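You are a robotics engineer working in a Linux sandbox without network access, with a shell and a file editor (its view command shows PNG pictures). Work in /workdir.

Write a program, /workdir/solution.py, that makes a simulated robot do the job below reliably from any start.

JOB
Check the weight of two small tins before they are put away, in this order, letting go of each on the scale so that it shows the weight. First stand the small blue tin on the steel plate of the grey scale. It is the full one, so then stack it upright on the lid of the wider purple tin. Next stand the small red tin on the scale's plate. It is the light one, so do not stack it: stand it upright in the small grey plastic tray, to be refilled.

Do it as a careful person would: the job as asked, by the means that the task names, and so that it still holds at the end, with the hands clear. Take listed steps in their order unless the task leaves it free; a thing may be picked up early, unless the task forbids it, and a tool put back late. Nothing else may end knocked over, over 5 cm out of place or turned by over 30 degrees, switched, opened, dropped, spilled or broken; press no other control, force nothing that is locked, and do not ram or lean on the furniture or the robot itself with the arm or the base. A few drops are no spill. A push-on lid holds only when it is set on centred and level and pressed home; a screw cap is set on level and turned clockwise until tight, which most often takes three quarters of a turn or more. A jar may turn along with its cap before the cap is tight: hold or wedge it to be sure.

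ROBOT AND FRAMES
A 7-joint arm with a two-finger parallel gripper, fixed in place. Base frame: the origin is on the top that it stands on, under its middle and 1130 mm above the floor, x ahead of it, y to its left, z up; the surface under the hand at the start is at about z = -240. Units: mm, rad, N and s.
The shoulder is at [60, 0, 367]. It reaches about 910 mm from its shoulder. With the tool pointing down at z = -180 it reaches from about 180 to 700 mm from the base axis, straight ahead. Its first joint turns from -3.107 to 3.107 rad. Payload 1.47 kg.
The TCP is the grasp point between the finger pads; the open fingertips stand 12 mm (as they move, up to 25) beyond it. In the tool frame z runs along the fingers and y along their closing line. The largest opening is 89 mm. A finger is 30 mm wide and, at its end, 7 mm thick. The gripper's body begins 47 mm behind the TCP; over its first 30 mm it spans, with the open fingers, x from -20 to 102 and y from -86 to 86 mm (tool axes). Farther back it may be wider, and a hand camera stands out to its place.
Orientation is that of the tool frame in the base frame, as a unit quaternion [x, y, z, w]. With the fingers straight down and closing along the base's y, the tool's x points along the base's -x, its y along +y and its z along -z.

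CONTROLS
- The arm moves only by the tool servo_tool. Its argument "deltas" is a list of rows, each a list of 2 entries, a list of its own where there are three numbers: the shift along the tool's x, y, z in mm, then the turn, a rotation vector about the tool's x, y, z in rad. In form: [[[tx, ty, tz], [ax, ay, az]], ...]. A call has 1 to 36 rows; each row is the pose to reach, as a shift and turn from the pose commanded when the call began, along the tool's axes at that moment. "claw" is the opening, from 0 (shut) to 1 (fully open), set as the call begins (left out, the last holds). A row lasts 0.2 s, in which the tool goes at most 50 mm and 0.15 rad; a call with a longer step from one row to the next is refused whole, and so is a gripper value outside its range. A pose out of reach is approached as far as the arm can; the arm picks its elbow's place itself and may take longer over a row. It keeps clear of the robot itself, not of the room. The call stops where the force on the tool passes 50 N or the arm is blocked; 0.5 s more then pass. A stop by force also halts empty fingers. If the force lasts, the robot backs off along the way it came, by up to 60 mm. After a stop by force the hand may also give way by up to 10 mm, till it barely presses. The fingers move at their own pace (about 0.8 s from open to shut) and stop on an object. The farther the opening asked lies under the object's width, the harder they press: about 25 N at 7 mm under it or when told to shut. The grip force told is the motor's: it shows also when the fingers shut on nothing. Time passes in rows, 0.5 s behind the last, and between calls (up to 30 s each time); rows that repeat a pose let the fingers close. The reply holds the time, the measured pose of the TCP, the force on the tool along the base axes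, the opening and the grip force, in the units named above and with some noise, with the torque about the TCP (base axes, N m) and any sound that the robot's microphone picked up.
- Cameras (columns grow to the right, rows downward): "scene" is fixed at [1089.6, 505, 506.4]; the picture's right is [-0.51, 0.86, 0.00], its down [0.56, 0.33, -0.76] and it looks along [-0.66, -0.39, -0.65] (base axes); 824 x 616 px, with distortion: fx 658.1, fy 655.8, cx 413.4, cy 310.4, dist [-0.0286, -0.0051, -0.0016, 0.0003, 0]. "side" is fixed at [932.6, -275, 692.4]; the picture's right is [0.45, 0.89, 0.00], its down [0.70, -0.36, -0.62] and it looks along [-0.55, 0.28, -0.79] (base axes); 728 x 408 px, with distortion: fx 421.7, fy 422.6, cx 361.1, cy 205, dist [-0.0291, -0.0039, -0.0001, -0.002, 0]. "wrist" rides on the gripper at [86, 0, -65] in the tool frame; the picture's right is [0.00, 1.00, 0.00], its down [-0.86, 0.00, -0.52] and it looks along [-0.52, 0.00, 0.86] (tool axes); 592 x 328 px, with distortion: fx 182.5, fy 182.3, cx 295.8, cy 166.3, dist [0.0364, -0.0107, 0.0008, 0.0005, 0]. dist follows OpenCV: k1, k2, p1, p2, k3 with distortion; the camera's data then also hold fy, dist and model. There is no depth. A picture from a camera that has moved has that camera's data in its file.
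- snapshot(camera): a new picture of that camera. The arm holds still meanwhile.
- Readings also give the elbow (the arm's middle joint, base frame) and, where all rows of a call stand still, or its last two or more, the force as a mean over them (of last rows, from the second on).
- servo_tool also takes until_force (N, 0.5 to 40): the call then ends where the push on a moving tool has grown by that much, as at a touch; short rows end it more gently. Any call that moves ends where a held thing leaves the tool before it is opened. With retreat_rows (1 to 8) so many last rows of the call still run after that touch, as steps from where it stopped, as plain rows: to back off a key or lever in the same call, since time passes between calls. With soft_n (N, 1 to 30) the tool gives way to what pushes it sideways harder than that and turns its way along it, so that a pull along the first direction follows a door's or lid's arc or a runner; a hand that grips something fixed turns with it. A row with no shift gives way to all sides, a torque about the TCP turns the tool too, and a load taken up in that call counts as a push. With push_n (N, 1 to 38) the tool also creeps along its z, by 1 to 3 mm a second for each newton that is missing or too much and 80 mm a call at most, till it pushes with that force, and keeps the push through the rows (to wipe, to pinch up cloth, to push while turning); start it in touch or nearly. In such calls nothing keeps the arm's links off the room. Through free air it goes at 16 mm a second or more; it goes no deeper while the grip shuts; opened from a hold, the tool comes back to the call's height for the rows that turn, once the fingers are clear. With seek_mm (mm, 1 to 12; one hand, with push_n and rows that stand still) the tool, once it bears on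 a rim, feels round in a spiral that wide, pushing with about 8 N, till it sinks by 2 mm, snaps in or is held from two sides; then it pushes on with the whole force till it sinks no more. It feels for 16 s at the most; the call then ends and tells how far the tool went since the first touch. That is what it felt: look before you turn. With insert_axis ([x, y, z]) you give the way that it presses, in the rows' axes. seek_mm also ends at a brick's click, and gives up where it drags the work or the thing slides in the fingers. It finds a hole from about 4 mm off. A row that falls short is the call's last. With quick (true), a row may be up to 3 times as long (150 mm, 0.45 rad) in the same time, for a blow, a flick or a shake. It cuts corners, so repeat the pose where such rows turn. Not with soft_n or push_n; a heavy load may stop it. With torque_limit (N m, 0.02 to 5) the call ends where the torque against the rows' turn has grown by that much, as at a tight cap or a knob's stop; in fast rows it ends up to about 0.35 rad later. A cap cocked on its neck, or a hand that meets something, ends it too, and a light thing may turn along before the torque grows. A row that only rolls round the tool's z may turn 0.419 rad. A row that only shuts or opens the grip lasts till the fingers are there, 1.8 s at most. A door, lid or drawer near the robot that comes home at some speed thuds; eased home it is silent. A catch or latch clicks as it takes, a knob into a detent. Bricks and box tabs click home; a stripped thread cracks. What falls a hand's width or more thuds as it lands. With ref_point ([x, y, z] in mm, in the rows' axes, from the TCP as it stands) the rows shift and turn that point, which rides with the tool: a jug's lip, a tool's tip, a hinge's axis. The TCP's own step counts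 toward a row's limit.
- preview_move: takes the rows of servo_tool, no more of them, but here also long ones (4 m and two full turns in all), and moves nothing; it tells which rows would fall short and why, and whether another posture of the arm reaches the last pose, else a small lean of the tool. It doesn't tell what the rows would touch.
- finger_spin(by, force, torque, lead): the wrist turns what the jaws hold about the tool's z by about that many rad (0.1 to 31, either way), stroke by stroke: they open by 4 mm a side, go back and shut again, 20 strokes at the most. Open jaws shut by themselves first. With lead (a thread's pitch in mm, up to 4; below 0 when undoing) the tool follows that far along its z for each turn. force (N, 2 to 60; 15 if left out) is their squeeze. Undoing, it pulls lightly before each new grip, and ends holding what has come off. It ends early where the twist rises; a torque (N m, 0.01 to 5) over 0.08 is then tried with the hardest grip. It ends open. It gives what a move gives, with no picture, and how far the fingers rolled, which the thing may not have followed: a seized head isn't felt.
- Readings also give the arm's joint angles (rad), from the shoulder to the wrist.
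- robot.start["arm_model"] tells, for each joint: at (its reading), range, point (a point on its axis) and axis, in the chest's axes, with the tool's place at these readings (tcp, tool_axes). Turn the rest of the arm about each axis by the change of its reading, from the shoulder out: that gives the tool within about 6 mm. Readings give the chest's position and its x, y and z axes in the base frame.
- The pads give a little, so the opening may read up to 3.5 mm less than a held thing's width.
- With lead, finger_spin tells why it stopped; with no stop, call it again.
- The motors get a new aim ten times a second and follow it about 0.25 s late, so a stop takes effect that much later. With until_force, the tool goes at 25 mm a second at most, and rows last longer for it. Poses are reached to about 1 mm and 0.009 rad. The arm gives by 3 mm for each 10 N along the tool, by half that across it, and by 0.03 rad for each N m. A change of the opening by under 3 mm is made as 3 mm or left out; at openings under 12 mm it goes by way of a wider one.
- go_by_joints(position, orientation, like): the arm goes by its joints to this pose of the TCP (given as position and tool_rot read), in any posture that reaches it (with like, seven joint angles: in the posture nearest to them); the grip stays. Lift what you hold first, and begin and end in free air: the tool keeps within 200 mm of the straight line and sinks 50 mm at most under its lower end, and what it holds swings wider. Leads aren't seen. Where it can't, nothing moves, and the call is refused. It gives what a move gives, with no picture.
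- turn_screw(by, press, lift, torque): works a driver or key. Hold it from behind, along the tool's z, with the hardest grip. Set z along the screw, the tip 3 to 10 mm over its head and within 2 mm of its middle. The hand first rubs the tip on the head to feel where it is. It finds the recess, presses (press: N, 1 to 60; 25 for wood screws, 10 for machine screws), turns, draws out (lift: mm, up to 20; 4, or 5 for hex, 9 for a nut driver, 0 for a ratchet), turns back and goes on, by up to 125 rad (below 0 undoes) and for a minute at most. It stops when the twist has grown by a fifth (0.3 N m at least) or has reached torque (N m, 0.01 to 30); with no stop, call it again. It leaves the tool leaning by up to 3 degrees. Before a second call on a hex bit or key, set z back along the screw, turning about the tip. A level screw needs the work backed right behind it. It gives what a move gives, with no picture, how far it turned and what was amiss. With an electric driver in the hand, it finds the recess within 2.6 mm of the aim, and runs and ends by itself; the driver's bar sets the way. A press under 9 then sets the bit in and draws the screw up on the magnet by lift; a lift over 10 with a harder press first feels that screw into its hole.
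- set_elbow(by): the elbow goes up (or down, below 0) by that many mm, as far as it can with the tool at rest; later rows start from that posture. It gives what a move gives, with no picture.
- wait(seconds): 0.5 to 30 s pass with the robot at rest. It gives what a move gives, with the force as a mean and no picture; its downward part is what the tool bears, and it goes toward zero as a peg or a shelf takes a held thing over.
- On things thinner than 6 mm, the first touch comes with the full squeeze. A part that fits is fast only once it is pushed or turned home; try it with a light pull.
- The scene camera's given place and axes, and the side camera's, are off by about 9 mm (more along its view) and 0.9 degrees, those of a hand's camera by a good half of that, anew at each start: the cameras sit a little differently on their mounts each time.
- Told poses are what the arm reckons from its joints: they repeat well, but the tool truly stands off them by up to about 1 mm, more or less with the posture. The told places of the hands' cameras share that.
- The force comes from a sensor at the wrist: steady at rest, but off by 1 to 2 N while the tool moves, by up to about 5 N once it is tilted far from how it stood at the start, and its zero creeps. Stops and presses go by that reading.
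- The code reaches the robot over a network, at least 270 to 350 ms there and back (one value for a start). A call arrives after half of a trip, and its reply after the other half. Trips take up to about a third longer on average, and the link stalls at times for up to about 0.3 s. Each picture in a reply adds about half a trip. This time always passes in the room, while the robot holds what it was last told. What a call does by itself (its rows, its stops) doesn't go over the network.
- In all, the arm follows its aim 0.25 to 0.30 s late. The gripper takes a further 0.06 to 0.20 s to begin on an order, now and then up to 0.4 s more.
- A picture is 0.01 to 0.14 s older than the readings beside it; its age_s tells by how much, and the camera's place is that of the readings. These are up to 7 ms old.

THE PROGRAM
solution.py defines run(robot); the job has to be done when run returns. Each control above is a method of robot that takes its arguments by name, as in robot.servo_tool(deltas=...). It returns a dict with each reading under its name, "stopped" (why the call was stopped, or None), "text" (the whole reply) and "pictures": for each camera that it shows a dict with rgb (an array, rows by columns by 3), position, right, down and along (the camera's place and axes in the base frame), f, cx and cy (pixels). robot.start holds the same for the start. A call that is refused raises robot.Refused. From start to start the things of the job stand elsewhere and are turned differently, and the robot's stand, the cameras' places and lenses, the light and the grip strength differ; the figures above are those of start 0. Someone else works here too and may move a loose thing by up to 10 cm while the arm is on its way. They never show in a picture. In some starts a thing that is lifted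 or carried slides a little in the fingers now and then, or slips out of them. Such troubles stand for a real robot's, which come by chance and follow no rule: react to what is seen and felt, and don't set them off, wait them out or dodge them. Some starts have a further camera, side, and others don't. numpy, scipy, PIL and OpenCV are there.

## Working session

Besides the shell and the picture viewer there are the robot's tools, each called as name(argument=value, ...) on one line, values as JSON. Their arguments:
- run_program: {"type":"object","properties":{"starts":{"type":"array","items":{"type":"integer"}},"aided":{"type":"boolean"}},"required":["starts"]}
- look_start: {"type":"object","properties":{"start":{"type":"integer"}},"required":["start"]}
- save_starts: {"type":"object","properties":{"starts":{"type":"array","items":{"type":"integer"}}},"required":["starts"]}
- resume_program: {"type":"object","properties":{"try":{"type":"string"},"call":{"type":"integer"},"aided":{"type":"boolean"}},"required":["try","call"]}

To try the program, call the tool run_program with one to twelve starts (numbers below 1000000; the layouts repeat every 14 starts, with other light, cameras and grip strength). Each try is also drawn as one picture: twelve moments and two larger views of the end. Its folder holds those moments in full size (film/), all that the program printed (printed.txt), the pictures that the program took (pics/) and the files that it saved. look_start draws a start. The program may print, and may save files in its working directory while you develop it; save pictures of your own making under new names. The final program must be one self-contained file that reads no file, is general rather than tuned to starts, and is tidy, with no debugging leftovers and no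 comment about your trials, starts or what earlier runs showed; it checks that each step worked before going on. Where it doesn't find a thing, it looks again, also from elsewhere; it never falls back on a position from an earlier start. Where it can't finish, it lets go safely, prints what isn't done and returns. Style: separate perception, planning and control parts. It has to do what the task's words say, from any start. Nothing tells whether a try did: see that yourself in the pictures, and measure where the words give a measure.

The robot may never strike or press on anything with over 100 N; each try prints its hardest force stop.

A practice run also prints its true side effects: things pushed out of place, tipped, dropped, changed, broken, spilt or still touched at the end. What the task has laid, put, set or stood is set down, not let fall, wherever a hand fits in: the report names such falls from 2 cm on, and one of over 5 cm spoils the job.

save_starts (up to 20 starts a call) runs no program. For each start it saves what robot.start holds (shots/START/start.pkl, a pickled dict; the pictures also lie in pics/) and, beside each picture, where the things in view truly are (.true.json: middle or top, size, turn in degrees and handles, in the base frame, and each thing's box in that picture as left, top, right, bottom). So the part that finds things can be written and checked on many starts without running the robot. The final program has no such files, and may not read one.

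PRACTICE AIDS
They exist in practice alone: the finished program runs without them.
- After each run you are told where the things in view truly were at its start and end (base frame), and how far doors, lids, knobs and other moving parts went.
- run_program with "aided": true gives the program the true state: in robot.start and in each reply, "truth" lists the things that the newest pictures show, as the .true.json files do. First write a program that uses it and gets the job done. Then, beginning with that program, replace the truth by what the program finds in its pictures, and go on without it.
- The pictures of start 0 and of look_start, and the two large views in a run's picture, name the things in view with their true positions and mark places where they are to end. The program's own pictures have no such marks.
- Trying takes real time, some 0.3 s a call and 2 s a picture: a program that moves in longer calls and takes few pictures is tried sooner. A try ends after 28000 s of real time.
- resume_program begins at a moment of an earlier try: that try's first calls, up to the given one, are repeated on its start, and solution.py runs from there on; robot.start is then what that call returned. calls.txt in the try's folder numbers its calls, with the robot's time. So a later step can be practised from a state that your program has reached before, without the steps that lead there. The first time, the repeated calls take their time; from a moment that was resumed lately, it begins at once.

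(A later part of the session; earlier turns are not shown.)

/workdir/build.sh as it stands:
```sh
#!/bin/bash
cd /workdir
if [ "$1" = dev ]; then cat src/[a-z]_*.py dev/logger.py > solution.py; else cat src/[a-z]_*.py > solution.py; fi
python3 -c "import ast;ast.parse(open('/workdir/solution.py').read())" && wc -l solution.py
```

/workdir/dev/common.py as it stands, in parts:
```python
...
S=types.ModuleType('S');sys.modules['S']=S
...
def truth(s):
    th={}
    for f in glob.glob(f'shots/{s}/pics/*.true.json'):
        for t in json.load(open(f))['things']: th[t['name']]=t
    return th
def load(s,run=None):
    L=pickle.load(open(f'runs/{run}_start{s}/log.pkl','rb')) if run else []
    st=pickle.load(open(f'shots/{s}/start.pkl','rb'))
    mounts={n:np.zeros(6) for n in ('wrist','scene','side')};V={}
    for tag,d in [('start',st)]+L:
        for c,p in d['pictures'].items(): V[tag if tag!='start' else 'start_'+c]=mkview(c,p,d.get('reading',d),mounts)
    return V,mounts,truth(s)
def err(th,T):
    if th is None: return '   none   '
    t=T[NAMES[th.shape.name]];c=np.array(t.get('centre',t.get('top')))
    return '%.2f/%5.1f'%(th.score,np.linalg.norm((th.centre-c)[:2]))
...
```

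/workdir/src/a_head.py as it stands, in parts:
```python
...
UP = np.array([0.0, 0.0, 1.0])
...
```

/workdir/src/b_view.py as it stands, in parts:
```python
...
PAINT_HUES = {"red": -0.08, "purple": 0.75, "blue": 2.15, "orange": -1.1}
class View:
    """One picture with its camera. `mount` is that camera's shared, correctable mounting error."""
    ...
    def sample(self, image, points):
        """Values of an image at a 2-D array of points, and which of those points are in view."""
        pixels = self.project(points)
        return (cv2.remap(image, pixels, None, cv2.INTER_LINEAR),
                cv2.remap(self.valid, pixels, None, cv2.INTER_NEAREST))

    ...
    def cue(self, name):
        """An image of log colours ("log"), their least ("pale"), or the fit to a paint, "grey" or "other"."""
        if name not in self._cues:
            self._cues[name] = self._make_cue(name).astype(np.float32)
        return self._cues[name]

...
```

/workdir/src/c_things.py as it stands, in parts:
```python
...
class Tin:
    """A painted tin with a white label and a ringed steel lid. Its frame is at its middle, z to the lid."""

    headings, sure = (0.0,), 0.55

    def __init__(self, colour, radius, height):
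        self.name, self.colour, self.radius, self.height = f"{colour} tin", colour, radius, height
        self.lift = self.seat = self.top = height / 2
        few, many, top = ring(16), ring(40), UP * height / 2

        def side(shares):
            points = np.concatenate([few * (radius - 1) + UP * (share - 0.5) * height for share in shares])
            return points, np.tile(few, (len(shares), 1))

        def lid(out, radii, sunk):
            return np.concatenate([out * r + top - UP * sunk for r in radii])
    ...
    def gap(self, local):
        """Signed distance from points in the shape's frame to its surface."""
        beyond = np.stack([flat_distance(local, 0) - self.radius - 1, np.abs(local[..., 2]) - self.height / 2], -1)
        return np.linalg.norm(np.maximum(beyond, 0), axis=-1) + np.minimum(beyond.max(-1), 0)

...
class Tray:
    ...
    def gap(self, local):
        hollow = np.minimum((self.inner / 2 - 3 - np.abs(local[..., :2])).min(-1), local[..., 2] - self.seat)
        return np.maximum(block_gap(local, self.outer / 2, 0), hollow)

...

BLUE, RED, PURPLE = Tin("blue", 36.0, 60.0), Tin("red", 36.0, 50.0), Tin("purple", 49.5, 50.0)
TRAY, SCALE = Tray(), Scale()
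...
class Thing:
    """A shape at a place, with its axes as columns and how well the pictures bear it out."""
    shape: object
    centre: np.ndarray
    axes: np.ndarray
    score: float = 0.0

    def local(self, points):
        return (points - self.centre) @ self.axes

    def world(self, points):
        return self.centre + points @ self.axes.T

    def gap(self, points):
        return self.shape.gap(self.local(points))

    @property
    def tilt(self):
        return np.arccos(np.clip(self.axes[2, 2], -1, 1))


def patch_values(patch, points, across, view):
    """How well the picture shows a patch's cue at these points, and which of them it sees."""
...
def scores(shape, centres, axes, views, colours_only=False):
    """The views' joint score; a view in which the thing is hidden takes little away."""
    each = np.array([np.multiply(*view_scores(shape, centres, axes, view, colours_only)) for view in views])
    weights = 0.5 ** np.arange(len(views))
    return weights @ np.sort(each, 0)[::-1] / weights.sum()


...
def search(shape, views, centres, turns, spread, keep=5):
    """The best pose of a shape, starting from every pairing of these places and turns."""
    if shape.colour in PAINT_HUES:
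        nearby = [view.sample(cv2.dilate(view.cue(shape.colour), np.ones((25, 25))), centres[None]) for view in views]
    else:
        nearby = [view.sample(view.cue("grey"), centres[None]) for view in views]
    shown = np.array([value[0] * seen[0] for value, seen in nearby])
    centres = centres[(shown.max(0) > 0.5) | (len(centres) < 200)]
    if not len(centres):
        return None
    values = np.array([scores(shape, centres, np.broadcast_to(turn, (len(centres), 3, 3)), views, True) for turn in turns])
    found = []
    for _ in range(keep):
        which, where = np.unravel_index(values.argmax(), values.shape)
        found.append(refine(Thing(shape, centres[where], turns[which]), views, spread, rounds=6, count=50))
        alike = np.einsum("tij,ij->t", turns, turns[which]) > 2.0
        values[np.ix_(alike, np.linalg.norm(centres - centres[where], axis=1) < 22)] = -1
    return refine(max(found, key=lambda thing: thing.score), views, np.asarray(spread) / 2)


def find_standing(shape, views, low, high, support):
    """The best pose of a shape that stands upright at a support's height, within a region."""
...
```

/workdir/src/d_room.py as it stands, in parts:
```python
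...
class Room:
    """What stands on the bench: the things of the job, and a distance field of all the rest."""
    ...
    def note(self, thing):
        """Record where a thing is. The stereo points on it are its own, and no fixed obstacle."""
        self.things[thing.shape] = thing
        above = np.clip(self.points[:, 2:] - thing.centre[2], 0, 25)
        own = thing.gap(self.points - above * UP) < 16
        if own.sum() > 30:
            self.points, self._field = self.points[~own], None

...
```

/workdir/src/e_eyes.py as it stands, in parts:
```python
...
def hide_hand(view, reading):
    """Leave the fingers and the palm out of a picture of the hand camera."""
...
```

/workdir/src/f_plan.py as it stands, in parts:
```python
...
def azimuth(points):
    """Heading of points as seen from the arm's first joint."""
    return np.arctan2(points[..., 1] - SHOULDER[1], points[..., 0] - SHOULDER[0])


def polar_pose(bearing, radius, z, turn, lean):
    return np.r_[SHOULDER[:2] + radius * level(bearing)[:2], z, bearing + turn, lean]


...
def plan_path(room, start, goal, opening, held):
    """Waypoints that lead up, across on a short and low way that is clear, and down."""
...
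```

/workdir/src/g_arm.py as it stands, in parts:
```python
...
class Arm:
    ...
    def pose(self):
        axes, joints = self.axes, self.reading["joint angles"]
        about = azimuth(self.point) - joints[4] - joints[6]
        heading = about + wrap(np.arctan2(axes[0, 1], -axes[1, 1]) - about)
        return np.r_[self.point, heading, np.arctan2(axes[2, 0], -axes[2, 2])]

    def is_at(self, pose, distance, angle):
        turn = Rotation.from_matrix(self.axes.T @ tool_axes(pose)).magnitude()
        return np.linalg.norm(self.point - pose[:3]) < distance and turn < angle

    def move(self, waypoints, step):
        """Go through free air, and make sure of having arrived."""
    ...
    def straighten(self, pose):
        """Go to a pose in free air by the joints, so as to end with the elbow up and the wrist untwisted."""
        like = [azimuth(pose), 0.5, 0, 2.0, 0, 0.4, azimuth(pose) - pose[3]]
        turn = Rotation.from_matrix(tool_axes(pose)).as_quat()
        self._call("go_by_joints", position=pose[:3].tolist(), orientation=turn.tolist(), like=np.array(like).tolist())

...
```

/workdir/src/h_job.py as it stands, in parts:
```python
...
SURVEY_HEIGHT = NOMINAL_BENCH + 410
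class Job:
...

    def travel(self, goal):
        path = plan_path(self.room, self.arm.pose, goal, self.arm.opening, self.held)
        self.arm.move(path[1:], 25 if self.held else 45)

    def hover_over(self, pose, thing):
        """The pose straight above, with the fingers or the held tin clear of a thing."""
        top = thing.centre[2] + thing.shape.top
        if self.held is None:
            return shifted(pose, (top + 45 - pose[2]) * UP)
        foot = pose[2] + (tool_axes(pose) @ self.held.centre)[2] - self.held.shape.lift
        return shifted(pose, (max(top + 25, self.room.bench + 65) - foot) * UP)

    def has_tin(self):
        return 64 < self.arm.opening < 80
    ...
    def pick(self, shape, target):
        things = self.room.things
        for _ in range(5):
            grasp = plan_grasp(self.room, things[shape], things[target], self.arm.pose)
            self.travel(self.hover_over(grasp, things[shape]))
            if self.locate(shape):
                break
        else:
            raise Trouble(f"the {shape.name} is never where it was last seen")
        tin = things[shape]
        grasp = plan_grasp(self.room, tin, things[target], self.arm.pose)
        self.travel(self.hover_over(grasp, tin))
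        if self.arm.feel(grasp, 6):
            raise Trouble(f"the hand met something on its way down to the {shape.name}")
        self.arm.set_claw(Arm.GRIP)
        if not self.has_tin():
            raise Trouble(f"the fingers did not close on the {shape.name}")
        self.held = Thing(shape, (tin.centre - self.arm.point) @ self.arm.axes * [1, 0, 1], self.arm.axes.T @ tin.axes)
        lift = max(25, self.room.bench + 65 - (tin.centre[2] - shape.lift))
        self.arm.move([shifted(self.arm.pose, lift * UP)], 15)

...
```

View /workdir/pics/hm.png

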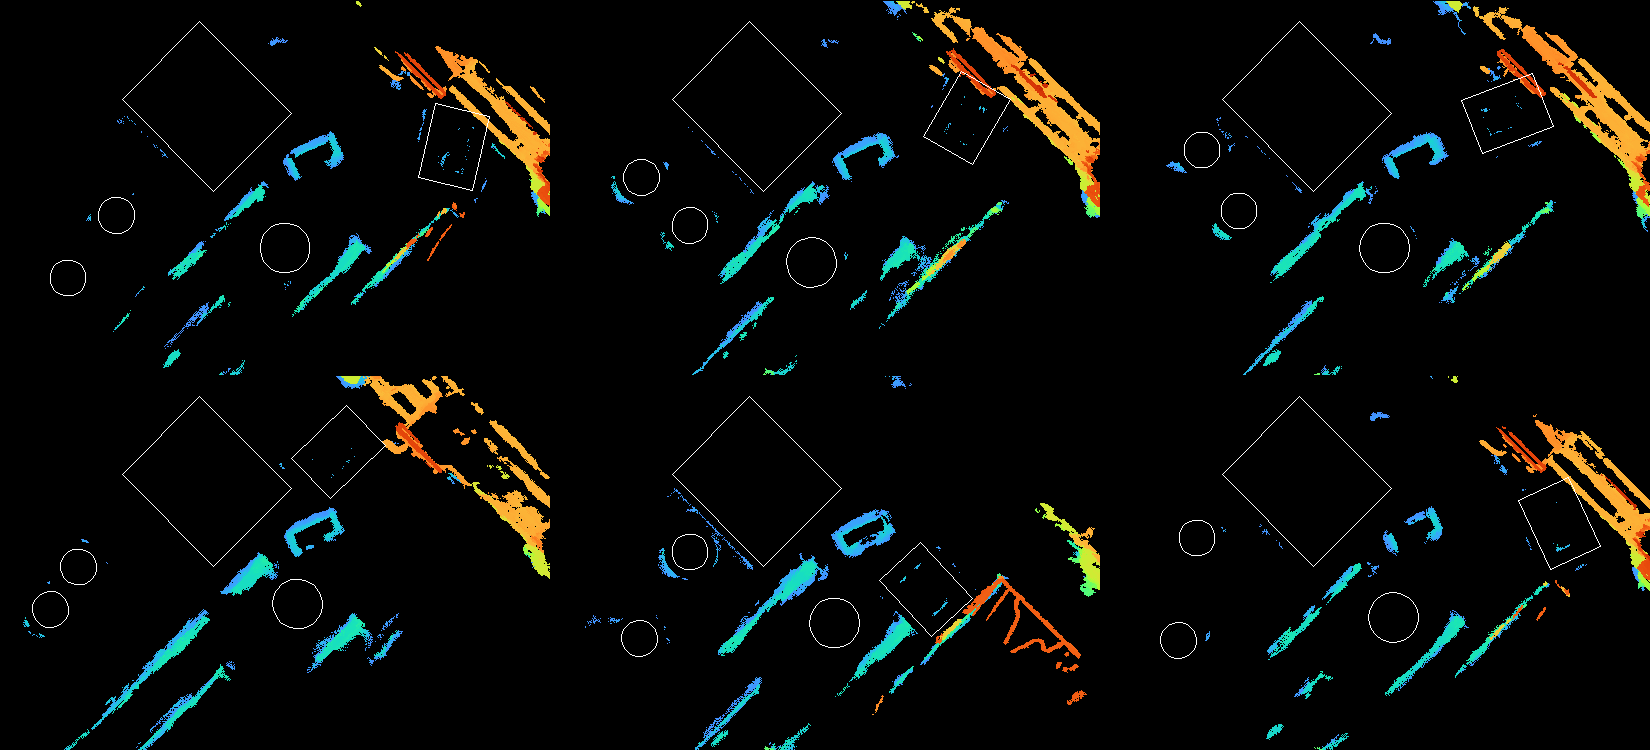

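```bash
cd /workdir && python3 - <<'EOF'
p='/workdir/src/d_room.py';s=open(p).read()
old=s[s.index("        above = np.clip("):s.index("        if own.sum() > 30")]
new='''        sunk = self.points * [1, 1, 0] + (thing.centre[2] - thing.shape.lift + 1) * UP
        own = (thing.gap(sunk) < 30) & (self.points[:, 2] < thing.centre[2] + thing.shape.top + 25)
'''
s=s.replace(old,new);open(p,'w').write(s)
EOF
python3 dev/u8.py 0 6 9 8 11 7 | cut -c1-170; ./build.sh dev
```

```text
== 0 84277
blue scale [ 343.  483. -204.] turn 0 lean 0 d24 t0.00 -> [ 654.  191. -158.] turn 0 lean 0 t0.00 off [13. 13.] back 75 vias 0 rise 0 (1.3 0.1 0.0)
blue purpl [ 654.  191. -158.] turn 0 lean 0 d24 t0.00 -> [ 403.   49. -154.] turn 0 lean 0 t0.00 off [0. 0.] back 75 vias 0 rise 0 (0.1 0.0 0.0)
red  scale [ 468.  386. -214.] turn 0 lean 0 d24 t0.00 -> [ 654.  191. -168.] turn 0 lean 0 t0.00 off [13. 13.] back 75 vias 0 rise 0 (0.3 0.1 0.0)
red  tray [ 654.  191. -160.] turn 130 lean 0 d16 t0.00 -> [ 605. -289. -202.] turn 130 lean 0 t0.00 off [0. 0.] back 0 vias 0 rise 0 (0.2 0.0 0.0)
== 6 104534
blue scale [ 448.  339. -204.] turn 0 lean 0 d24 t0.00 -> [ 654.  191. -158.] turn 0 lean 0 t0.00 off [13. 13.] back 75 vias 0 rise 0 (1.2 0.1 0.0)
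blue purpl [ 654.  191. -158.] turn 0 lean 0 d24 t0.00 -> [ 374.   96. -154.] turn 0 lean 0 t0.00 off [0. 0.] back 75 vias 0 rise 0 (0.1 0.0 0.0)
red  scale [ 544.  436. -214.] turn 0 lean 15 d24 t0.00 -> [ 654.  191. -168.] turn 0 lean 15 t0.00 off [13. 13.] back 75 vias 0 rise 0 (0.2 0.1 0.0)
red  tray [ 654.  191. -147.] turn 130 lean 0 d3 t0.00 -> [ 650. -208. -189.] turn 130 lean 0 t0.00 off [-15.  -0.] back 0 vias 0 rise 0 (0.2 0.0 0.0)
== 9 98437
blue scale [ 477.  341. -204.] turn 0 lean 0 d24 t0.00 -> [ 654.  191. -158.] turn 0 lean 0 t0.00 off [13. 13.] back 75 vias 0 rise 0 (0.7 0.1 0.0)
blue purpl [ 654.  191. -158.] turn 0 lean 0 d24 t0.00 -> [ 403.   50. -154.] turn 0 lean 0 t0.00 off [0. 0.] back 75 vias 0 rise 0 (0.1 0.0 0.0)
red  scale [ 599.  415. -206.] turn 0 lean 28 d16 t0.00 -> [ 654.  191. -160.] turn 0 lean 28 t0.00 off [13. 13.] back 75 vias 0 rise 0 (0.2 0.1 0.0)
red  tray [ 654.  191. -160.] turn -160 lean -8 d16 t0.00 -> [ 672. -196. -202.] turn -160 lean -8 t0.11 off [0. 0.] back 0 vias 0 rise 0 (0.2 0.0 0.0)
== 8 81761
blue scale [ 515.  462. -196.] turn -10 lean 8 d16 t0.00 -> [ 654.  191. -150.] turn -10 lean 8 t0.00 off [13. 13.] back 75 vias 0 rise 0 (0.6 0.1 0.0)
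blue purpl [ 654.  191. -158.] turn 0 lean 0 d24 t0.00 -> [ 441.   24. -154.] turn 0 lean 0 t0.00 off [0. 0.] back 75 vias 0 rise 0 (0.1 0.0 0.0)
red  scale [ 430.  518. -214.] turn 0 lean 8 d24 t0.00 -> [ 654.  191. -168.] turn 0 lean 8 t0.00 off [13. 13.] back 75 vias 0 rise 0 (0.2 0.1 0.0)
red  tray [ 654.  191. -153.] turn 0 lean 22 d9 t0.00 -> [ 739.  -52. -195.] turn 10 lean 22 t0.09 off [-8.  0.] back 75 vias 0 rise 0 (0.2 0.0 0.0)
== 11 54421
blue scale [ 372.  440. -204.] turn 0 lean 0 d24 t0.00 -> [ 654.  191. -158.] turn 0 lean 0 t0.00 off [13. 13.] back 75 vias 0 rise 0 (0.7 0.1 0.0)
blue purpl [ 654.  191. -158.] turn 0 lean 0 d24 t0.00 -> [ 403.   50. -154.] turn 0 lean 0 t0.00 off [0. 0.] back 75 vias 0 rise 0 (0.1 0.0 0.0)
red  scale [ 545.  339. -214.] turn 0 lean 0 d24 t0.00 -> [ 654.  191. -168.] turn 0 lean 0 t0.00 off [13. 13.] back 75 vias 0 rise 0 (0.3 0.1 0.0)
red  tray [ 654.  191. -147.] turn 10 lean 0 d3 t0.00 -> [ 476. -128. -189.] turn 10 lean 0 t0.00 off [8. 0.] back 15 vias 0 rise 0 (0.3 0.0 0.0)
== 7 82390
blue scale [ 368.  462. -204.] turn 0 lean 0 d24 t0.00 -> [ 654.  191. -158.] turn 0 lean 0 t0.00 off [13. 13.] back 75 vias 0 rise 0 (0.7 0.1 0.0)
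blue purpl [ 654.  191. -158.] turn 0 lean 0 d24 t0.00 -> [ 414.   32. -154.] turn 0 lean 0 t0.00 off [0. 0.] back 75 vias 0 rise 0 (0.1 0.0 0.0)
red  scale [ 573.  425. -214.] turn 0 lean 22 d24 t0.00 -> [ 654.  191. -168.] turn 0 lean 22 t0.00 off [13. 13.] back 75 vias 0 rise 0 (0.2 0.1 0.0)
red  tray [ 654.  191. -153.] turn 130 lean -8 d9 t0.00 -> [ 602. -300. -195.] turn 130 lean -8 t0.00 off [0. 0.] back 0 vias 0 rise 0 (0.3 0.0 0.0)
1250 solution.py
```

run_program(starts=[0,3,6,7,8,11], aided=true)

```text
start 0: the program ran to its end; ended at 28 s after 18 calls; force stops 0; side effects: none; picture: runs/006_start0/film.png
truly, at the start (base frame, mm): tin of metal polish middle [343.0, 483.0, -210.0], turned -20.0 degrees; scale pan top [672.0, 191.0, -194.0], turned 135.0 degrees; tin of car wax middle [403.0, 49.0, -215.0], turned -135.0 degrees; tin of valve compound middle [468.0, 386.0, -215.0], turned -149.0 degrees; screw tray top [605.0, -289.0, -236.0], turned 167.0 degrees; middle pipe clamp tail stop middle [124.0, 180.0, -198.0], slid to 0.0 (shut 0.0, open 540.0)
truly, at the end (base frame, mm): tin of metal polish middle [343.0, 483.0, -210.0], turned -20.0 degrees; scale pan top [672.0, 191.0, -194.0], turned 135.0 degrees; tin of car wax middle [403.0, 49.0, -215.0], turned -135.0 degrees; tin of valve compound middle [468.0, 386.0, -215.0], turned -149.0 degrees; screw tray top [605.0, -289.0, -236.0], turned 167.0 degrees; lathe mandrel middle [713.0, -376.0, 50.0], turned to 0.0 degrees (shut 0.0, open 360.0); lathe speed dial middle [515.0, -479.0, 10.0], turned to 0.0 degrees (shut 0.0, open 180.0); hex nut middle [226.0, -269.0, 5.0], turned -135.0 degrees; hex nut middle [191.0, -233.0, 5.0], turned -135.0 degrees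; hex nut middle [156.0, -198.0, 4.0], turned -135.0 degrees; screw tray middle [605.0, -289.0, -225.0], turned 167.0 degrees; sanding blank middle [587.0, -7.0, -225.0], turned -65.0 degrees; lathe switch middle [475.0, -461.0, -178.0], turned to -0.0 degrees (shut 0.0, open 50.0)
truly, parts that move: middle pipe clamp tail stop slides from 0 (shut) to 540 (open) mm: 0 at the start, 0 to 0 on the way, 0 at the end; tare button slides from 0 (shut) to 6 (open) mm: -0 at the start, -0 to -0 on the way, -0 at the end; scale plate slides from 0 (shut) to 8 (open) mm: 0.4 at the start, 0.4 to 0.4 on the way, 0.4 at the end; lathe mandrel turns from 0 (shut) to 360 (open) degrees: 0 at the start, 0 to 0 on the way, 0 at the end; lathe speed dial turns from 0 (shut) to 180 (open) degrees: 0 at the start, 0 to 0 on the way, 0 at the end; lathe switch turns from 0 (shut) to 50 (open) degrees: -0 at the start, -0 to -0 on the way, -0 at the end

start 3: the program ran to its end; ended at 31 s after 18 calls; force stops 0; side effects: none; picture: runs/006_start3/film.png
truly, at the start (base frame, mm): tin of metal polish middle [462.0, 449.0, -210.0], turned 7.0 degrees; scale pan top [672.0, 262.0, -194.0], turned 135.0 degrees; tin of car wax middle [403.0, 120.0, -215.0], turned -135.0 degrees; tin of valve compound middle [602.0, 468.0, -215.0], turned 63.0 degrees; screw tray top [571.0, -218.0, -236.0], turned -20.0 degrees; middle pipe clamp tail stop middle [124.0, 251.0, -198.0], slid to 0.0 (shut 0.0, open 540.0)
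truly, at the end (base frame, mm): tin of metal polish middle [462.0, 449.0, -210.0], turned 7.0 degrees; scale pan top [672.0, 262.0, -194.0], turned 135.0 degrees; tin of car wax middle [403.0, 120.0, -215.0], turned -135.0 degrees; tin of valve compound middle [602.0, 468.0, -215.0], turned 63.0 degrees; screw tray top [571.0, -218.0, -236.0], turned -20.0 degrees; lathe mandrel middle [713.0, -305.0, 50.0], turned to 0.0 degrees (shut 0.0, open 360.0); lathe speed dial middle [515.0, -408.0, 10.0], turned to 0.0 degrees (shut 0.0, open 180.0); hex nut middle [226.0, -198.0, 5.0], turned -135.0 degrees; hex nut middle [191.0, -163.0, 5.0], turned -135.0 degrees; hex nut middle [156.0, -127.0, 4.0], turned -135.0 degrees; lathe switch middle [475.0, -390.0, -178.0], turned to -0.0 degrees (shut 0.0, open 50.0); screw tray middle [571.0, -218.0, -225.0], turned -20.0 degrees
truly, parts that move: middle pipe clamp tail stop slides from 0 (shut) to 540 (open) mm: 0 at the start, 0 to 0 on the way, 0 at the end; tare button slides from 0 (shut) to 6 (open) mm: -0 at the start, -0 to -0 on the way, -0 at the end; scale plate slides from 0 (shut) to 8 (open) mm: 0.4 at the start, 0.4 to 0.4 on the way, 0.4 at the end; tailstock crank turns from 0 (shut) to 1440 (open) degrees: 0 at the start, 0 to 0 on the way, 0 at the end; lathe mandrel turns from 0 (shut) to 360 (open) degrees: 0 at the start, 0 to 0 on the way, 0 at the end; lathe speed dial turns from 0 (shut) to 180 (open) degrees: 0 at the start, 0 to 0 on the way, 0 at the end; lathe switch turns from 0 (shut) to 50 (open) degrees: -0 at the start, -0 to -0 on the way, -0 at the end

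start 6: the program ran to its end; ended at 30 s after 18 calls; force stops 0; side effects: none; picture: runs/006_start6/film.png
truly, at the start (base frame, mm): tin of metal polish middle [448.0, 339.0, -210.0], turned 151.0 degrees; scale pan top [672.0, 191.0, -194.0], turned 135.0 degrees; tin of car wax middle [374.0, 96.0, -215.0], turned 146.0 degrees; tin of valve compound middle [544.0, 436.0, -215.0], turned 145.0 degrees; screw tray top [663.0, -215.0, -236.0], turned -30.0 degrees; scale plate middle [672.0, 191.0, -197.0], slid to 0.4 (shut 0.0, open 8.0); bench scale middle [686.0, 205.0, -216.0], turned 135.0 degrees; sanding blank middle [587.0, -7.0, -225.0], turned -65.0 degrees; tare button middle [711.0, 336.0, -184.0], slid to -0.0 (shut 0.0, open 6.0); hex bolt middle [813.0, 39.0, -232.0], turned -95.0 degrees; tailstock crank middle [985.0, -104.0, 61.0], turned to 0.0 degrees (shut 0.0, open 1440.0)
truly, at the end (base frame, mm): tin of metal polish middle [448.0, 339.0, -210.0], turned 151.0 degrees; scale pan top [672.0, 191.0, -194.0], turned 135.0 degrees; tin of car wax middle [374.0, 96.0, -215.0], turned 146.0 degrees; tin of valve compound middle [544.0, 436.0, -215.0], turned 145.0 degrees; screw tray top [663.0, -215.0, -236.0], turned -30.0 degrees; lathe mandrel middle [713.0, -376.0, 50.0], turned to 0.0 degrees (shut 0.0, open 360.0); lathe speed dial middle [515.0, -479.0, 10.0], turned to 0.0 degrees (shut 0.0, open 180.0); hex nut middle [226.0, -269.0, 5.0], turned -135.0 degrees; hex nut middle [191.0, -233.0, 5.0], turned -135.0 degrees; hex nut middle [156.0, -198.0, 4.0], turned -135.0 degrees; screw tray middle [663.0, -215.0, -225.0], turned -30.0 degrees; sanding blank middle [587.0, -7.0, -225.0], turned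 -65.0 degrees
truly, parts that move: scale plate slides from 0 (shut) to 8 (open) mm: 0.4 at the start, 0.4 to 0.4 on the way, 0.4 at the end; tare button slides from 0 (shut) to 6 (open) mm: -0 at the start, -0 to -0 on the way, -0 at the end; tailstock crank turns from 0 (shut) to 1440 (open) degrees: 0 at the start, 0 to 0 on the way, 0 at the end; lathe mandrel turns from 0 (shut) to 360 (open) degrees: 0 at the start, 0 to 0 on the way, 0 at the end; lathe speed dial turns from 0 (shut) to 180 (open) degrees: 0 at the start, 0 to 0 on the way, 0 at the end; lathe switch turns from 0 (shut) to 50 (open) degrees: -0 at the start, -0 to -0 on the way, -0 at the end

start 7: the program ran to its end; ended at 29 s after 18 calls; force stops 0; side effects: none; picture: runs/006_start7/film.png
truly, at the start (base frame, mm): tin of metal polish middle [368.0, 462.0, -210.0], turned 70.0 degrees; scale pan top [672.0, 191.0, -194.0], turned 135.0 degrees; tin of car wax middle [414.0, 32.0, -215.0], turned -130.0 degrees; tin of valve compound middle [573.0, 425.0, -215.0], turned -88.0 degrees; screw tray top [602.0, -300.0, -236.0], turned -155.0 degrees; hex nut middle [226.0, -269.0, 5.0], turned -135.0 degrees; hex nut middle [191.0, -233.0, 5.0], turned -135.0 degrees; hex nut middle [156.0, -198.0, 4.0], turned -135.0 degrees; sanding blank middle [587.0, -7.0, -225.0], turned -65.0 degrees; lathe mandrel middle [713.0, -376.0, 50.0], turned to 0.0 degrees (shut 0.0, open 360.0); lathe speed dial middle [515.0, -479.0, 10.0], turned to 0.0 degrees (shut 0.0, open 180.0); screw tray middle [602.0, -300.0, -225.0], turned -155.0 degrees
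truly, at the end (base frame, mm): tin of metal polish middle [368.0, 462.0, -210.0], turned 70.0 degrees; scale pan top [672.0, 191.0, -194.0], turned 135.0 degrees; tin of car wax middle [414.0, 32.0, -215.0], turned -130.0 degrees; tin of valve compound middle [573.0, 425.0, -215.0], turned -88.0 degrees; screw tray top [602.0, -300.0, -236.0], turned -155.0 degrees; lathe mandrel middle [713.0, -376.0, 50.0], turned to 0.0 degrees (shut 0.0, open 360.0); lathe speed dial middle [515.0, -479.0, 10.0], turned to 0.0 degrees (shut 0.0, open 180.0); hex nut middle [226.0, -269.0, 5.0], turned -135.0 degrees; hex nut middle [191.0, -233.0, 5.0], turned -135.0 degrees; hex nut middle [156.0, -198.0, 4.0], turned -135.0 degrees; screw tray middle [602.0, -300.0, -225.0], turned -155.0 degrees; lathe switch middle [475.0, -461.0, -178.0], turned to -0.0 degrees (shut 0.0, open 50.0); sanding blank middle [587.0, -7.0, -225.0], turned -65.0 degrees
truly, parts that move: lathe mandrel turns from 0 (shut) to 360 (open) degrees: 0 at the start, 0 to 0 on the way, 0 at the end; lathe speed dial turns from 0 (shut) to 180 (open) degrees: 0 at the start, 0 to 0 on the way, 0 at the end; tare button slides from 0 (shut) to 6 (open) mm: -0 at the start, -0 to -0 on the way, -0 at the end; scale plate slides from 0 (shut) to 8 (open) mm: 0.4 at the start, 0.4 to 0.4 on the way, 0.4 at the end; tailstock crank turns from 0 (shut) to 1440 (open) degrees: 0 at the start, 0 to 0 on the way, 0 at the end; lathe switch turns from 0 (shut) to 50 (open) degrees: -0 at the start, -0 to -0 on the way, -0 at the end

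start 8: the program ran to its end; ended at 32 s after 18 calls; force stops 0; side effects: none; picture: runs/006_start8/film.png
truly, at the start (base frame, mm): tin of metal polish middle [515.0, 462.0, -210.0], turned 52.0 degrees; scale pan top [672.0, 191.0, -194.0], turned 135.0 degrees; tin of car wax middle [441.0, 24.0, -215.0], turned -42.0 degrees; tin of valve compound middle [430.0, 518.0, -215.0], turned 132.0 degrees; screw tray top [745.0, -58.0, -236.0], turned -46.0 degrees; sanding blank middle [587.0, -7.0, -225.0], turned -65.0 degrees; tailstock crank middle [985.0, -104.0, 61.0], turned to 0.0 degrees (shut 0.0, open 1440.0); screw tray middle [745.0, -58.0, -225.0], turned -46.0 degrees; lathe mandrel middle [713.0, -376.0, 50.0], turned to 0.0 degrees (shut 0.0, open 360.0); scale plate middle [672.0, 191.0, -197.0], slid to 0.4 (shut 0.0, open 8.0); hex bolt middle [813.0, 39.0, -232.0], turned -95.0 degrees; bench scale middle [686.0, 205.0, -216.0], turned 135.0 degrees
truly, at the end (base frame, mm): tin of metal polish middle [515.0, 462.0, -210.0], turned 52.0 degrees; scale pan top [672.0, 191.0, -194.0], turned 135.0 degrees; tin of car wax middle [441.0, 24.0, -215.0], turned -42.0 degrees; tin of valve compound middle [430.0, 518.0, -215.0], turned 132.0 degrees; screw tray top [745.0, -58.0, -236.0], turned -46.0 degrees; lathe mandrel middle [713.0, -376.0, 50.0], turned to 0.0 degrees (shut 0.0, open 360.0); lathe speed dial middle [515.0, -479.0, 10.0], turned to 0.0 degrees (shut 0.0, open 180.0); hex nut middle [226.0, -269.0, 5.0], turned -135.0 degrees; hex nut middle [191.0, -233.0, 5.0], turned -135.0 degrees; hex nut middle [156.0, -198.0, 4.0], turned -135.0 degrees; lathe switch middle [475.0, -461.0, -178.0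], turned to -0.0 degrees (shut 0.0, open 50.0); sanding blank middle [587.0, -7.0, -225.0], turned -65.0 degrees
truly, parts that move: tailstock crank turns from 0 (shut) to 1440 (open) degrees: 0 at the start, 0 to 0 on the way, 0 at the end; lathe mandrel turns from 0 (shut) to 360 (open) degrees: 0 at the start, 0 to 0 on the way, 0 at the end; scale plate slides from 0 (shut) to 8 (open) mm: 0.4 at the start, 0.4 to 0.4 on the way, 0.4 at the end; tare button slides from 0 (shut) to 6 (open) mm: -0 at the start, -0 to -0 on the way, -0 at the end; lathe speed dial turns from 0 (shut) to 180 (open) degrees: 0 at the start, 0 to 0 on the way, 0 at the end; lathe switch turns from 0 (shut) to 50 (open) degrees: -0 at the start, -0 to -0 on the way, -0 at the end

start 11: the program ran to its end; ended at 28 s after 18 calls; force stops 0; side effects: none; picture: runs/006_start11/film.png
truly, at the start (base frame, mm): tin of metal polish middle [372.0, 440.0, -210.0], turned 178.0 degrees; scale pan top [672.0, 191.0, -194.0], turned 135.0 degrees; tin of car wax middle [403.0, 50.0, -215.0], turned -135.0 degrees; tin of valve compound middle [545.0, 339.0, -215.0], turned 173.0 degrees; screw tray top [470.0, -133.0, -236.0], turned 43.0 degrees; middle pipe clamp tail stop middle [124.0, 180.0, -198.0], slid to 0.0 (shut 0.0, open 540.0); middle pipe clamp middle [32.0, 272.0, -201.0], turned -45.0 degrees; long pipe clamp middle [117.0, 499.0, -201.0], turned -45.0 degrees
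truly, at the end (base frame, mm): tin of metal polish middle [372.0, 440.0, -210.0], turned 178.0 degrees; scale pan top [672.0, 191.0, -194.0], turned 135.0 degrees; tin of car wax middle [403.0, 50.0, -215.0], turned -135.0 degrees; tin of valve compound middle [545.0, 339.0, -215.0], turned 173.0 degrees; screw tray top [470.0, -133.0, -236.0], turned 43.0 degrees; lathe mandrel middle [713.0, -376.0, 50.0], turned to 0.0 degrees (shut 0.0, open 360.0); lathe speed dial middle [515.0, -479.0, 10.0], turned to 0.0 degrees (shut 0.0, open 180.0); hex nut middle [226.0, -269.0, 5.0], turned -135.0 degrees; hex nut middle [191.0, -233.0, 5.0], turned -135.0 degrees; hex nut middle [156.0, -198.0, 4.0], turned -135.0 degrees; screw tray middle [470.0, -133.0, -225.0], turned 43.0 degrees; lathe switch middle [475.0, -461.0, -178.0], turned to -0.0 degrees (shut 0.0, open 50.0); sanding blank middle [587.0, -7.0, -225.0], turned -65.0 degrees
truly, parts that move: middle pipe clamp tail stop slides from 0 (shut) to 540 (open) mm: 0 at the start, 0 to 0 on the way, 0 at the end; tare button slides from 0 (shut) to 6 (open) mm: -0 at the start, -0 to -0 on the way, -0 at the end; scale plate slides from 0 (shut) to 8 (open) mm: 0.4 at the start, 0.4 to 0.4 on the way, 0.4 at the end; tailstock crank turns from 0 (shut) to 1440 (open) degrees: 0 at the start, 0 to 0 on the way, 0 at the end; lathe mandrel turns from 0 (shut) to 360 (open) degrees: 0 at the start, 0 to 0 on the way, 0 at the end; lathe speed dial turns from 0 (shut) to 180 (open) degrees: 0 at the start, 0 to 0 on the way, 0 at the end; lathe switch turns from 0 (shut) to 50 (open) degrees: -0 at the start, -0 to -0 on the way, -0 at the end
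```

```bash
cd /workdir && grep -v "^ *$" runs/006_start0/printed.txt | cut -c1-200 | grep -v snap | tail -32
```

```text
      TRUTH red ((468.0, 386.0, -215.0), 0) -149.0
      TRUTH tray ((605.0, -289.0, -236.0), None) 167.0
 1 servo rows=3  t=1.4 p=[350.5, 295.4, 229.8] F=[-0.2, -0.1, -0.3] op=88.7/0.0 q=[ 0.64 -0.04  0.15  2.4   0.01  0.79 -2.35] 
 2 go_by rows=0  t=4.9 p=[353.6, 511.7, 229.7] F=[-0.2, -0.1, -0.1] op=88.7/0.0 q=[ 1.17  0.34 -0.13  2.01  0.08  0.5  -0.05] 
 3 servo rows=2  t=6.2 p=[353.6, 512.0, 170.7] F=[0.3, 0.0, 0.5] op=88.7/0.1 q=[ 1.14  0.45 -0.09  2.04  0.11  0.36 -0.08] 
 5 servo rows=6  t=8.7 p=[385.0, 366.1, 170.0] F=[0.2, 0.3, -0.1] op=88.7/0.2 q=[ 0.7   0.26  0.12  2.24  0.15  0.56 -1.06] 
 7 servo rows=10  t=12.0 p=[535.0, 349.2, 170.2] F=[-0.2, 0.1, -0.1] op=88.7/0.1 q=[ 0.86  0.46 -0.22  2.04  0.23  0.36 -0.16] 
 9 servo rows=10  t=15.3 p=[505.2, 203.8, 169.8] F=[-0.1, 0.3, 0.1] op=88.7/0.2 q=[ 1.15  0.34 -0.69  2.23  0.19  0.57  0.81] 
 11 servo rows=6  t=17.9 p=[636.5, 128.4, 170.7] F=[-0.1, 0.0, -0.2] op=88.7/0.0 q=[ 0.55  0.48 -0.32  2.02  0.35  0.38 -0.25] 
 13 servo rows=6  t=20.4 p=[549.8, 8.3, 170.5] F=[-0.1, 0.1, -0.2] op=88.7/0.0 q=[ 0.17  0.26 -0.19  2.23  0.3   0.58 -1.17] 
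 15 servo rows=10  t=23.8 p=[639.1, -114.6, 169.7] F=[0.0, 0.2, -0.3] op=88.7/0.1 q=[ 0.26  0.51 -0.46  2.01  0.5   0.41 -0.35] 
 17 servo rows=10  t=27.1 p=[510.7, -190.2, 169.1] F=[0.1, 0.1, 0.3] op=88.7/0.1 q=[ 0.6   0.45 -0.96  2.23  0.45  0.6   0.63] 
   # true_cameras 9.6s -240.24025279185247
Traceback (most recent call last):
  File "solution.py", line 1247, in run
    try: _run(_Spy(robot))
         ~~~~^^^^^^^^^^^^^
  File "solution.py", line 1177, in run
    job.survey()
    ~~~~~~~~~~^^
  File "solution.py", line 1059, in survey
    things = {shape: find_standing(shape, views + self.eyes.first, Room.LOW, Room.HIGH, bench) for shape in SHAPES}
                     ~~~~~~~~~~~~~^^^^^^^^^^^^^^^^^^^^^^^^^^^^^^^^^^^^^^^^^^^^^^^^^^^^^^^^^^^^
  File "solution.py", line 569, in find_standing
    return search(shape, views, centres, spun(np.array(shape.headings)), [step / 2, step / 2, 0, 0, 0, 0 if is_tin else 0.07])
  File "solution.py", line 547, in search
    nearby = [view.sample(cv2.dilate(view.cue(shape.colour), np.ones((25, 25))), centres[None]) for view in views]
              ~~~~~~~~~~~^^^^^^^^^^^^^^^^^^^^^^^^^^^^^^^^^^^^^^^^^^^^^^^^^^^^^^^^^^^^^^^^^^^^^^
  File "solution.py", line 134, in sample
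    return (cv2.remap(image, pixels, None, cv2.INTER_LINEAR),
            ~~~~~~~~~^^^^^^^^^^^^^^^^^^^^^^^^^^^^^^^^^^^^^^^
cv2.error: OpenCV(4.12.0) /io/opencv/modules/imgproc/src/imgwarp.cpp:1713: error: (-215:Assertion failed) dst.cols < SHRT_MAX && dst.rows < SHRT_MAX && src.cols < SHRT_MAX && src.rows < SHRT_MAX in fu
```

```bash
cd /workdir && python3 - <<'EOF'
p='/workdir/src/c_things.py';s=open(p).read()
old=s[s.index("    if shape.colour in PAINT_HUES:\n        nearby"):s.index("    if not len(centres):")]
new='''    if len(centres) > 200:
        blur = np.ones((25, 25) if shape.colour in PAINT_HUES else (1, 1))
        rows = np.resize(centres, (len(centres) // 200 + 1, 200, 3))
        shown = [np.multiply(*view.sample(cv2.dilate(view.cue(shape.colour), blur), rows)) for view in views]
        centres = centres[np.max(shown, 0).ravel()[:len(centres)] > 0.5]
'''
s=s.replace(old,new)
s=s.replace('''    values = np.array([scores(shape, centres, np.broadcast_to(turn, (len(centres), 3, 3)), views, True) for turn in turns])
''','''    batches = np.array_split(centres, len(centres) // 3000 + 1)
    values = np.block([[scores(shape, batch, np.tile(turn, (len(batch), 1, 1)), views, True) for batch in batches]
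                       for turn in turns])
''')
open(p,'w').write(s)
p='/workdir/src/g_arm.py';s=open(p).read()
s=s.replace('''    def is_at(self''','''    @property
    def is_twisted(self):
        """Whether the elbow has swung far out to one side."""
        return abs(self.reading["joint angles"][2]) > 0.5

    def is_at(self''')
open(p,'w').write(s)
p='/workdir/src/h_job.py';s=open(p).read()
s=s.replace('''    def travel(self, goal):
        path = plan_path(self.room, self.arm.pose, goal, self.arm.opening, self.held)
        self.arm.move(path[1:], 25 if self.held else 45)
''','''    def travel(self, goal):
        path = plan_path(self.room, self.arm.pose, goal, self.arm.opening, self.held)
        self.arm.move(path[1:], 25 if self.held else 45)

    def approach(self, goal):
        """Take the empty hand to a pose. Wide turns swing the elbow out, so they are made by the joints, up high."""
        now = self.arm.pose
        if self.arm.is_twisted or abs(goal[3] - azimuth(goal) - now[3] + azimuth(now)) > 1.0:
            bearing = np.clip(azimuth(now), -0.2, 1.0)
            self.travel(polar_pose(bearing, 540, SURVEY_HEIGHT, now[3] - azimuth(now), 0))
            self.arm.straighten(polar_pose(bearing, 540, SURVEY_HEIGHT, goal[3] - azimuth(goal), 0))
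        self.travel(goal)
''')
s=s.replace('''            self.travel(self.hover_over(grasp, things[shape]))
            if self.locate''','''            self.approach(self.hover_over(grasp, things[shape]))
            if self.locate''')
open(p,'w').write(s)
EOF
cat >> dev/common.py <<'EOF'
def replay(folder):
    """views (with final mounts) and readings of a logged run: list of (n, view, reading)"""
    log,mounts=pickle.load(open(folder+'/log.pkl','rb'));out=[];rd=None
    for n,(name,k,r) in enumerate(log):
        if 'tool_rot' in r: rd=r
        for c,p in r['pictures'].items():
            p=dict(p);p['rgb']=cv2.imdecode(p['rgb'],cv2.IMREAD_COLOR)
            v=S.View(c,p,mounts[c])
            if c=='wrist': S.hide_hand(v,rd)
            v.n=n;v.reading=rd;v.truth={t['name']:t for t in r.get('truth') or []};out.append(v)
    return out
def loadroom(folder):
    bench,pts,th=pickle.load(open(folder+'/room.pkl','rb'));sh={s.name:s for s in S.SHAPES}
    return S.Room(bench,pts.astype(float),[S.Thing(sh[n],c,a) for n,c,a in th])
EOF
cat > dev/u10.py <<'EOF'
from common import *
import resource
ims=[]
for s in map(int,sys.argv[1:]):
    V=replay(f'runs/006_start{s}');T=truth(s);o=[]
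    for sh in S.SHAPES:
        t=time.time();th=S.find_standing(sh,V,S.Room.LOW,S.Room.HIGH,-240);o.append(err(th,T)+' (%.0fs)'%(time.time()-t))
    print(s,*o,resource.getrusage(0).ru_maxrss//1000,'MB')
EOF
grep -h true_cam runs/006_*/printed.txt | grep '#'; python3 dev/u10.py 0 3 6 & python3 dev/u10.py 7 8 11; wait
```

```text
   # true_cameras 9.6s -240.24025279185247
   # true_cameras 9.3s -239.51731873512273
   # true_cameras 9.3s -240.40864313305042
   # true_cameras 9.2s -240.38837439115503
   # true_cameras 8.9s -240.99015323646802
   # true_cameras 9.3s -241.48033216636736
7 0.90/  1.0 (16s) 0.83/  0.8 (7s) 0.68/  0.9 (3s) 0.70/  0.6 (3s) 0.75/  1.2 (4s) 231 MB
8 0.88/  1.6 (16s) 0.82/  2.2 (8s) 0.64/  0.6 (3s) 0.78/  1.5 (3s) 0.74/  1.4 (3s) 239 MB
11 0.90/  3.0 (14s) 0.83/  2.1 (6s) 0.58/  2.6 (2s) 0.73/  2.6 (3s) 0.70/  3.2 (4s) 239 MB
0 0.90/  0.7 (15s) 0.78/  0.7 (6s) 0.63/  0.5 (2s) 0.72/  0.9 (3s) 0.71/  1.2 (3s) 234 MB
3 0.89/  1.4 (13s) 0.85/  1.5 (7s) 0.64/  0.1 (3s) 0.69/  0.4 (4s) 0.73/  0.4 (4s) 243 MB
6 0.89/  1.4 (18s) 0.82/  0.7 (8s) 0.49/  1.1 (2s) 0.61/  0.8 (3s) 0.71/  0.5 (4s) 243 MB
```

```bash
cd /workdir && python3 - <<'EOF'
p='/workdir/src/c_things.py';s=open(p).read()
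s=s.replace('''    headings, sure = (0.0,), 0.55

    def __init__(self, colour, radius, height):
        self.name, self.colour, self.radius, self.height = f"{colour} tin", colour, radius, height
''','''    headings = (0.0,)

    def __init__(self, colour, radius, height, sure):
        self.name, self.colour, self.radius, self.height, self.sure = f"{colour} tin", colour, radius, height, sure
''')
s=s.replace('Tin("blue", 36.0, 60.0), Tin("red", 36.0, 50.0), Tin("purple", 49.5, 50.0)','Tin("blue", 36.0, 60.0, 0.52), Tin("red", 36.0, 50.0, 0.56), Tin("purple", 49.5, 50.0, 0.42)')
open(p,'w').write(s)
EOF
./build.sh dev
cat > show.sh <<'EOF'
#!/bin/bash
# show.sh folder [from-line] : compact log
grep -v "^ *$" /workdir/runs/$1/printed.txt | sed -e 's/ q=\[[^]]*\]//' -e 's/servo rows=/s/' -e 's/, /,/g' -e 's/  */ /g' -e 's/\.0\b//g' -e 's/; the commanded.*//' -e 's/the force on the tool changed by as much as was asked/TOUCH/' | cut -c1-170
EOF
chmod +x show.sh
```

```text
1265 solution.py
```

run_program(starts=[0,9], aided=true)

```text
start 0: the program ran to its end; ended at 184 s after 66 calls; force stops 0; side effects: none; picture: runs/007_start0/film.png
truly, at the start (base frame, mm): tin of metal polish middle [343.0, 483.0, -210.0], turned -20.0 degrees; scale pan top [672.0, 191.0, -194.0], turned 135.0 degrees; tin of car wax middle [403.0, 49.0, -215.0], turned -135.0 degrees; tin of valve compound middle [468.0, 386.0, -215.0], turned -149.0 degrees; screw tray top [605.0, -289.0, -236.0], turned 167.0 degrees; middle pipe clamp tail stop middle [124.0, 180.0, -198.0], slid to 0.0 (shut 0.0, open 540.0)
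truly, at the end (base frame, mm): tin of metal polish middle [421.0, 53.0, -160.0], turned 83.0 degrees; scale pan top [672.0, 191.0, -194.0], turned 135.0 degrees; tin of car wax middle [403.0, 49.0, -215.0], turned -135.0 degrees; tin of valve compound middle [468.0, 386.0, -215.0], turned -149.0 degrees; screw tray top [605.0, -289.0, -236.0], turned 167.0 degrees; sanding blank middle [587.0, -7.0, -225.0], turned -65.0 degrees; scale plate middle [672.0, 191.0, -197.0], slid to 0.4 (shut 0.0, open 8.0); bench scale middle [686.0, 205.0, -216.0], turned 135.0 degrees; middle pipe clamp tail stop middle [124.0, 180.0, -198.0], slid to 0.0 (shut 0.0, open 540.0); hex nut middle [156.0, -198.0, 4.0], turned -135.0 degrees; hex nut middle [191.0, -233.0, 5.0], turned -135.0 degrees; hex nut middle [226.0, -269.0, 5.0], turned -135.0 degrees; screw tray middle [605.0, -289.0, -225.0], turned 167.0 degrees; tare button middle [711.0, 336.0, -184.0], slid to -0.0 (shut 0.0, open 6.0); hex bolt middle [813.0, 39.0, -232.0], turned -95.0 degrees
truly, parts that move: middle pipe clamp tail stop slides from 0 (shut) to 540 (open) mm: 0 at the start, 0 to 0 on the way, 0 at the end; tare button slides from 0 (shut) to 6 (open) mm: -0 at the start, -0 to -0 on the way, -0 at the end; scale plate slides from 0 (shut) to 8 (open) mm: 0.4 at the start, 0.4 to 0.7 on the way, 0.4 at the end; lathe mandrel turns from 0 (shut) to 360 (open) degrees: 0 at the start, 0 to 0 on the way, 0 at the end; lathe speed dial turns from 0 (shut) to 180 (open) degrees: 0 at the start, 0 to 0 on the way, 0 at the end; lathe switch turns from 0 (shut) to 50 (open) degrees: -0 at the start, -0 to -0 on the way, -0 at the end; short pipe clamp tail stop slides from 0 (shut) to 370 (open) mm: 0 at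 the start, 0 to 0 on the way, 0 at the end; shop vacuum switch turns from 0 (shut) to 50 (open) degrees: -0 at the start, -0 to -0 on the way, -0 at the end

start 9: the program ran to its end; ended at 120 s after 34 calls; force stops 0; side effects: none; picture: runs/007_start9/film.png
truly, at the start (base frame, mm): tin of metal polish middle [477.0, 341.0, -210.0], turned -58.0 degrees; scale pan top [672.0, 191.0, -194.0], turned 135.0 degrees; tin of car wax middle [403.0, 50.0, -215.0], turned -135.0 degrees; tin of valve compound middle [599.0, 415.0, -215.0], turned -152.0 degrees; screw tray top [672.0, -196.0, -236.0], turned 111.0 degrees; hex nut middle [226.0, -269.0, 5.0], turned -135.0 degrees; hex nut middle [191.0, -233.0, 5.0], turned -135.0 degrees; hex nut middle [156.0, -198.0, 4.0], turned -135.0 degrees; sanding blank middle [587.0, -7.0, -225.0], turned -65.0 degrees; lathe mandrel middle [713.0, -376.0, 50.0], turned to 0.0 degrees (shut 0.0, open 360.0); lathe speed dial middle [515.0, -479.0, 10.0], turned to 0.0 degrees (shut 0.0, open 180.0); screw tray middle [672.0, -196.0, -225.0], turned 111.0 degrees
truly, at the end (base frame, mm): tin of metal polish middle [512.0, 285.0, -210.0], turned -71.0 degrees; scale pan top [672.0, 191.0, -194.0], turned 135.0 degrees; tin of car wax middle [403.0, 50.0, -215.0], turned -135.0 degrees; tin of valve compound middle [599.0, 415.0, -215.0], turned -152.0 degrees; screw tray top [672.0, -196.0, -236.0], turned 111.0 degrees; scale plate middle [672.0, 191.0, -197.0], slid to 0.4 (shut 0.0, open 8.0); bench scale middle [686.0, 205.0, -216.0], turned 135.0 degrees; tare button middle [711.0, 336.0, -184.0], slid to -0.0 (shut 0.0, open 6.0); sanding blank middle [587.0, -7.0, -225.0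], turned -65.0 degrees; hex bolt middle [813.0, 39.0, -232.0], turned -95.0 degrees; middle pipe clamp tail stop middle [124.0, 180.0, -198.0], slid to 0.0 (shut 0.0, open 540.0)
truly, parts that move: lathe mandrel turns from 0 (shut) to 360 (open) degrees: 0 at the start, 0 to 0 on the way, 0 at the end; lathe speed dial turns from 0 (shut) to 180 (open) degrees: 0 at the start, 0 to 0 on the way, 0 at the end; tare button slides from 0 (shut) to 6 (open) mm: -0 at the start, -0 to -0 on the way, -0 at the end; scale plate slides from 0 (shut) to 8 (open) mm: 0.4 at the start, 0.4 to 0.4 on the way, 0.4 at the end; tailstock crank turns from 0 (shut) to 1440 (open) degrees: 0 at the start, 0 to 0 on the way, 0 at the end; lathe switch turns from 0 (shut) to 50 (open) degrees: -0 at the start, -0 to -0 on the way, -0 at the end; middle pipe clamp tail stop slides from 0 (shut) to 540 (open) mm: 0 at the start, 0 to 0 on the way, 0 at the end
```

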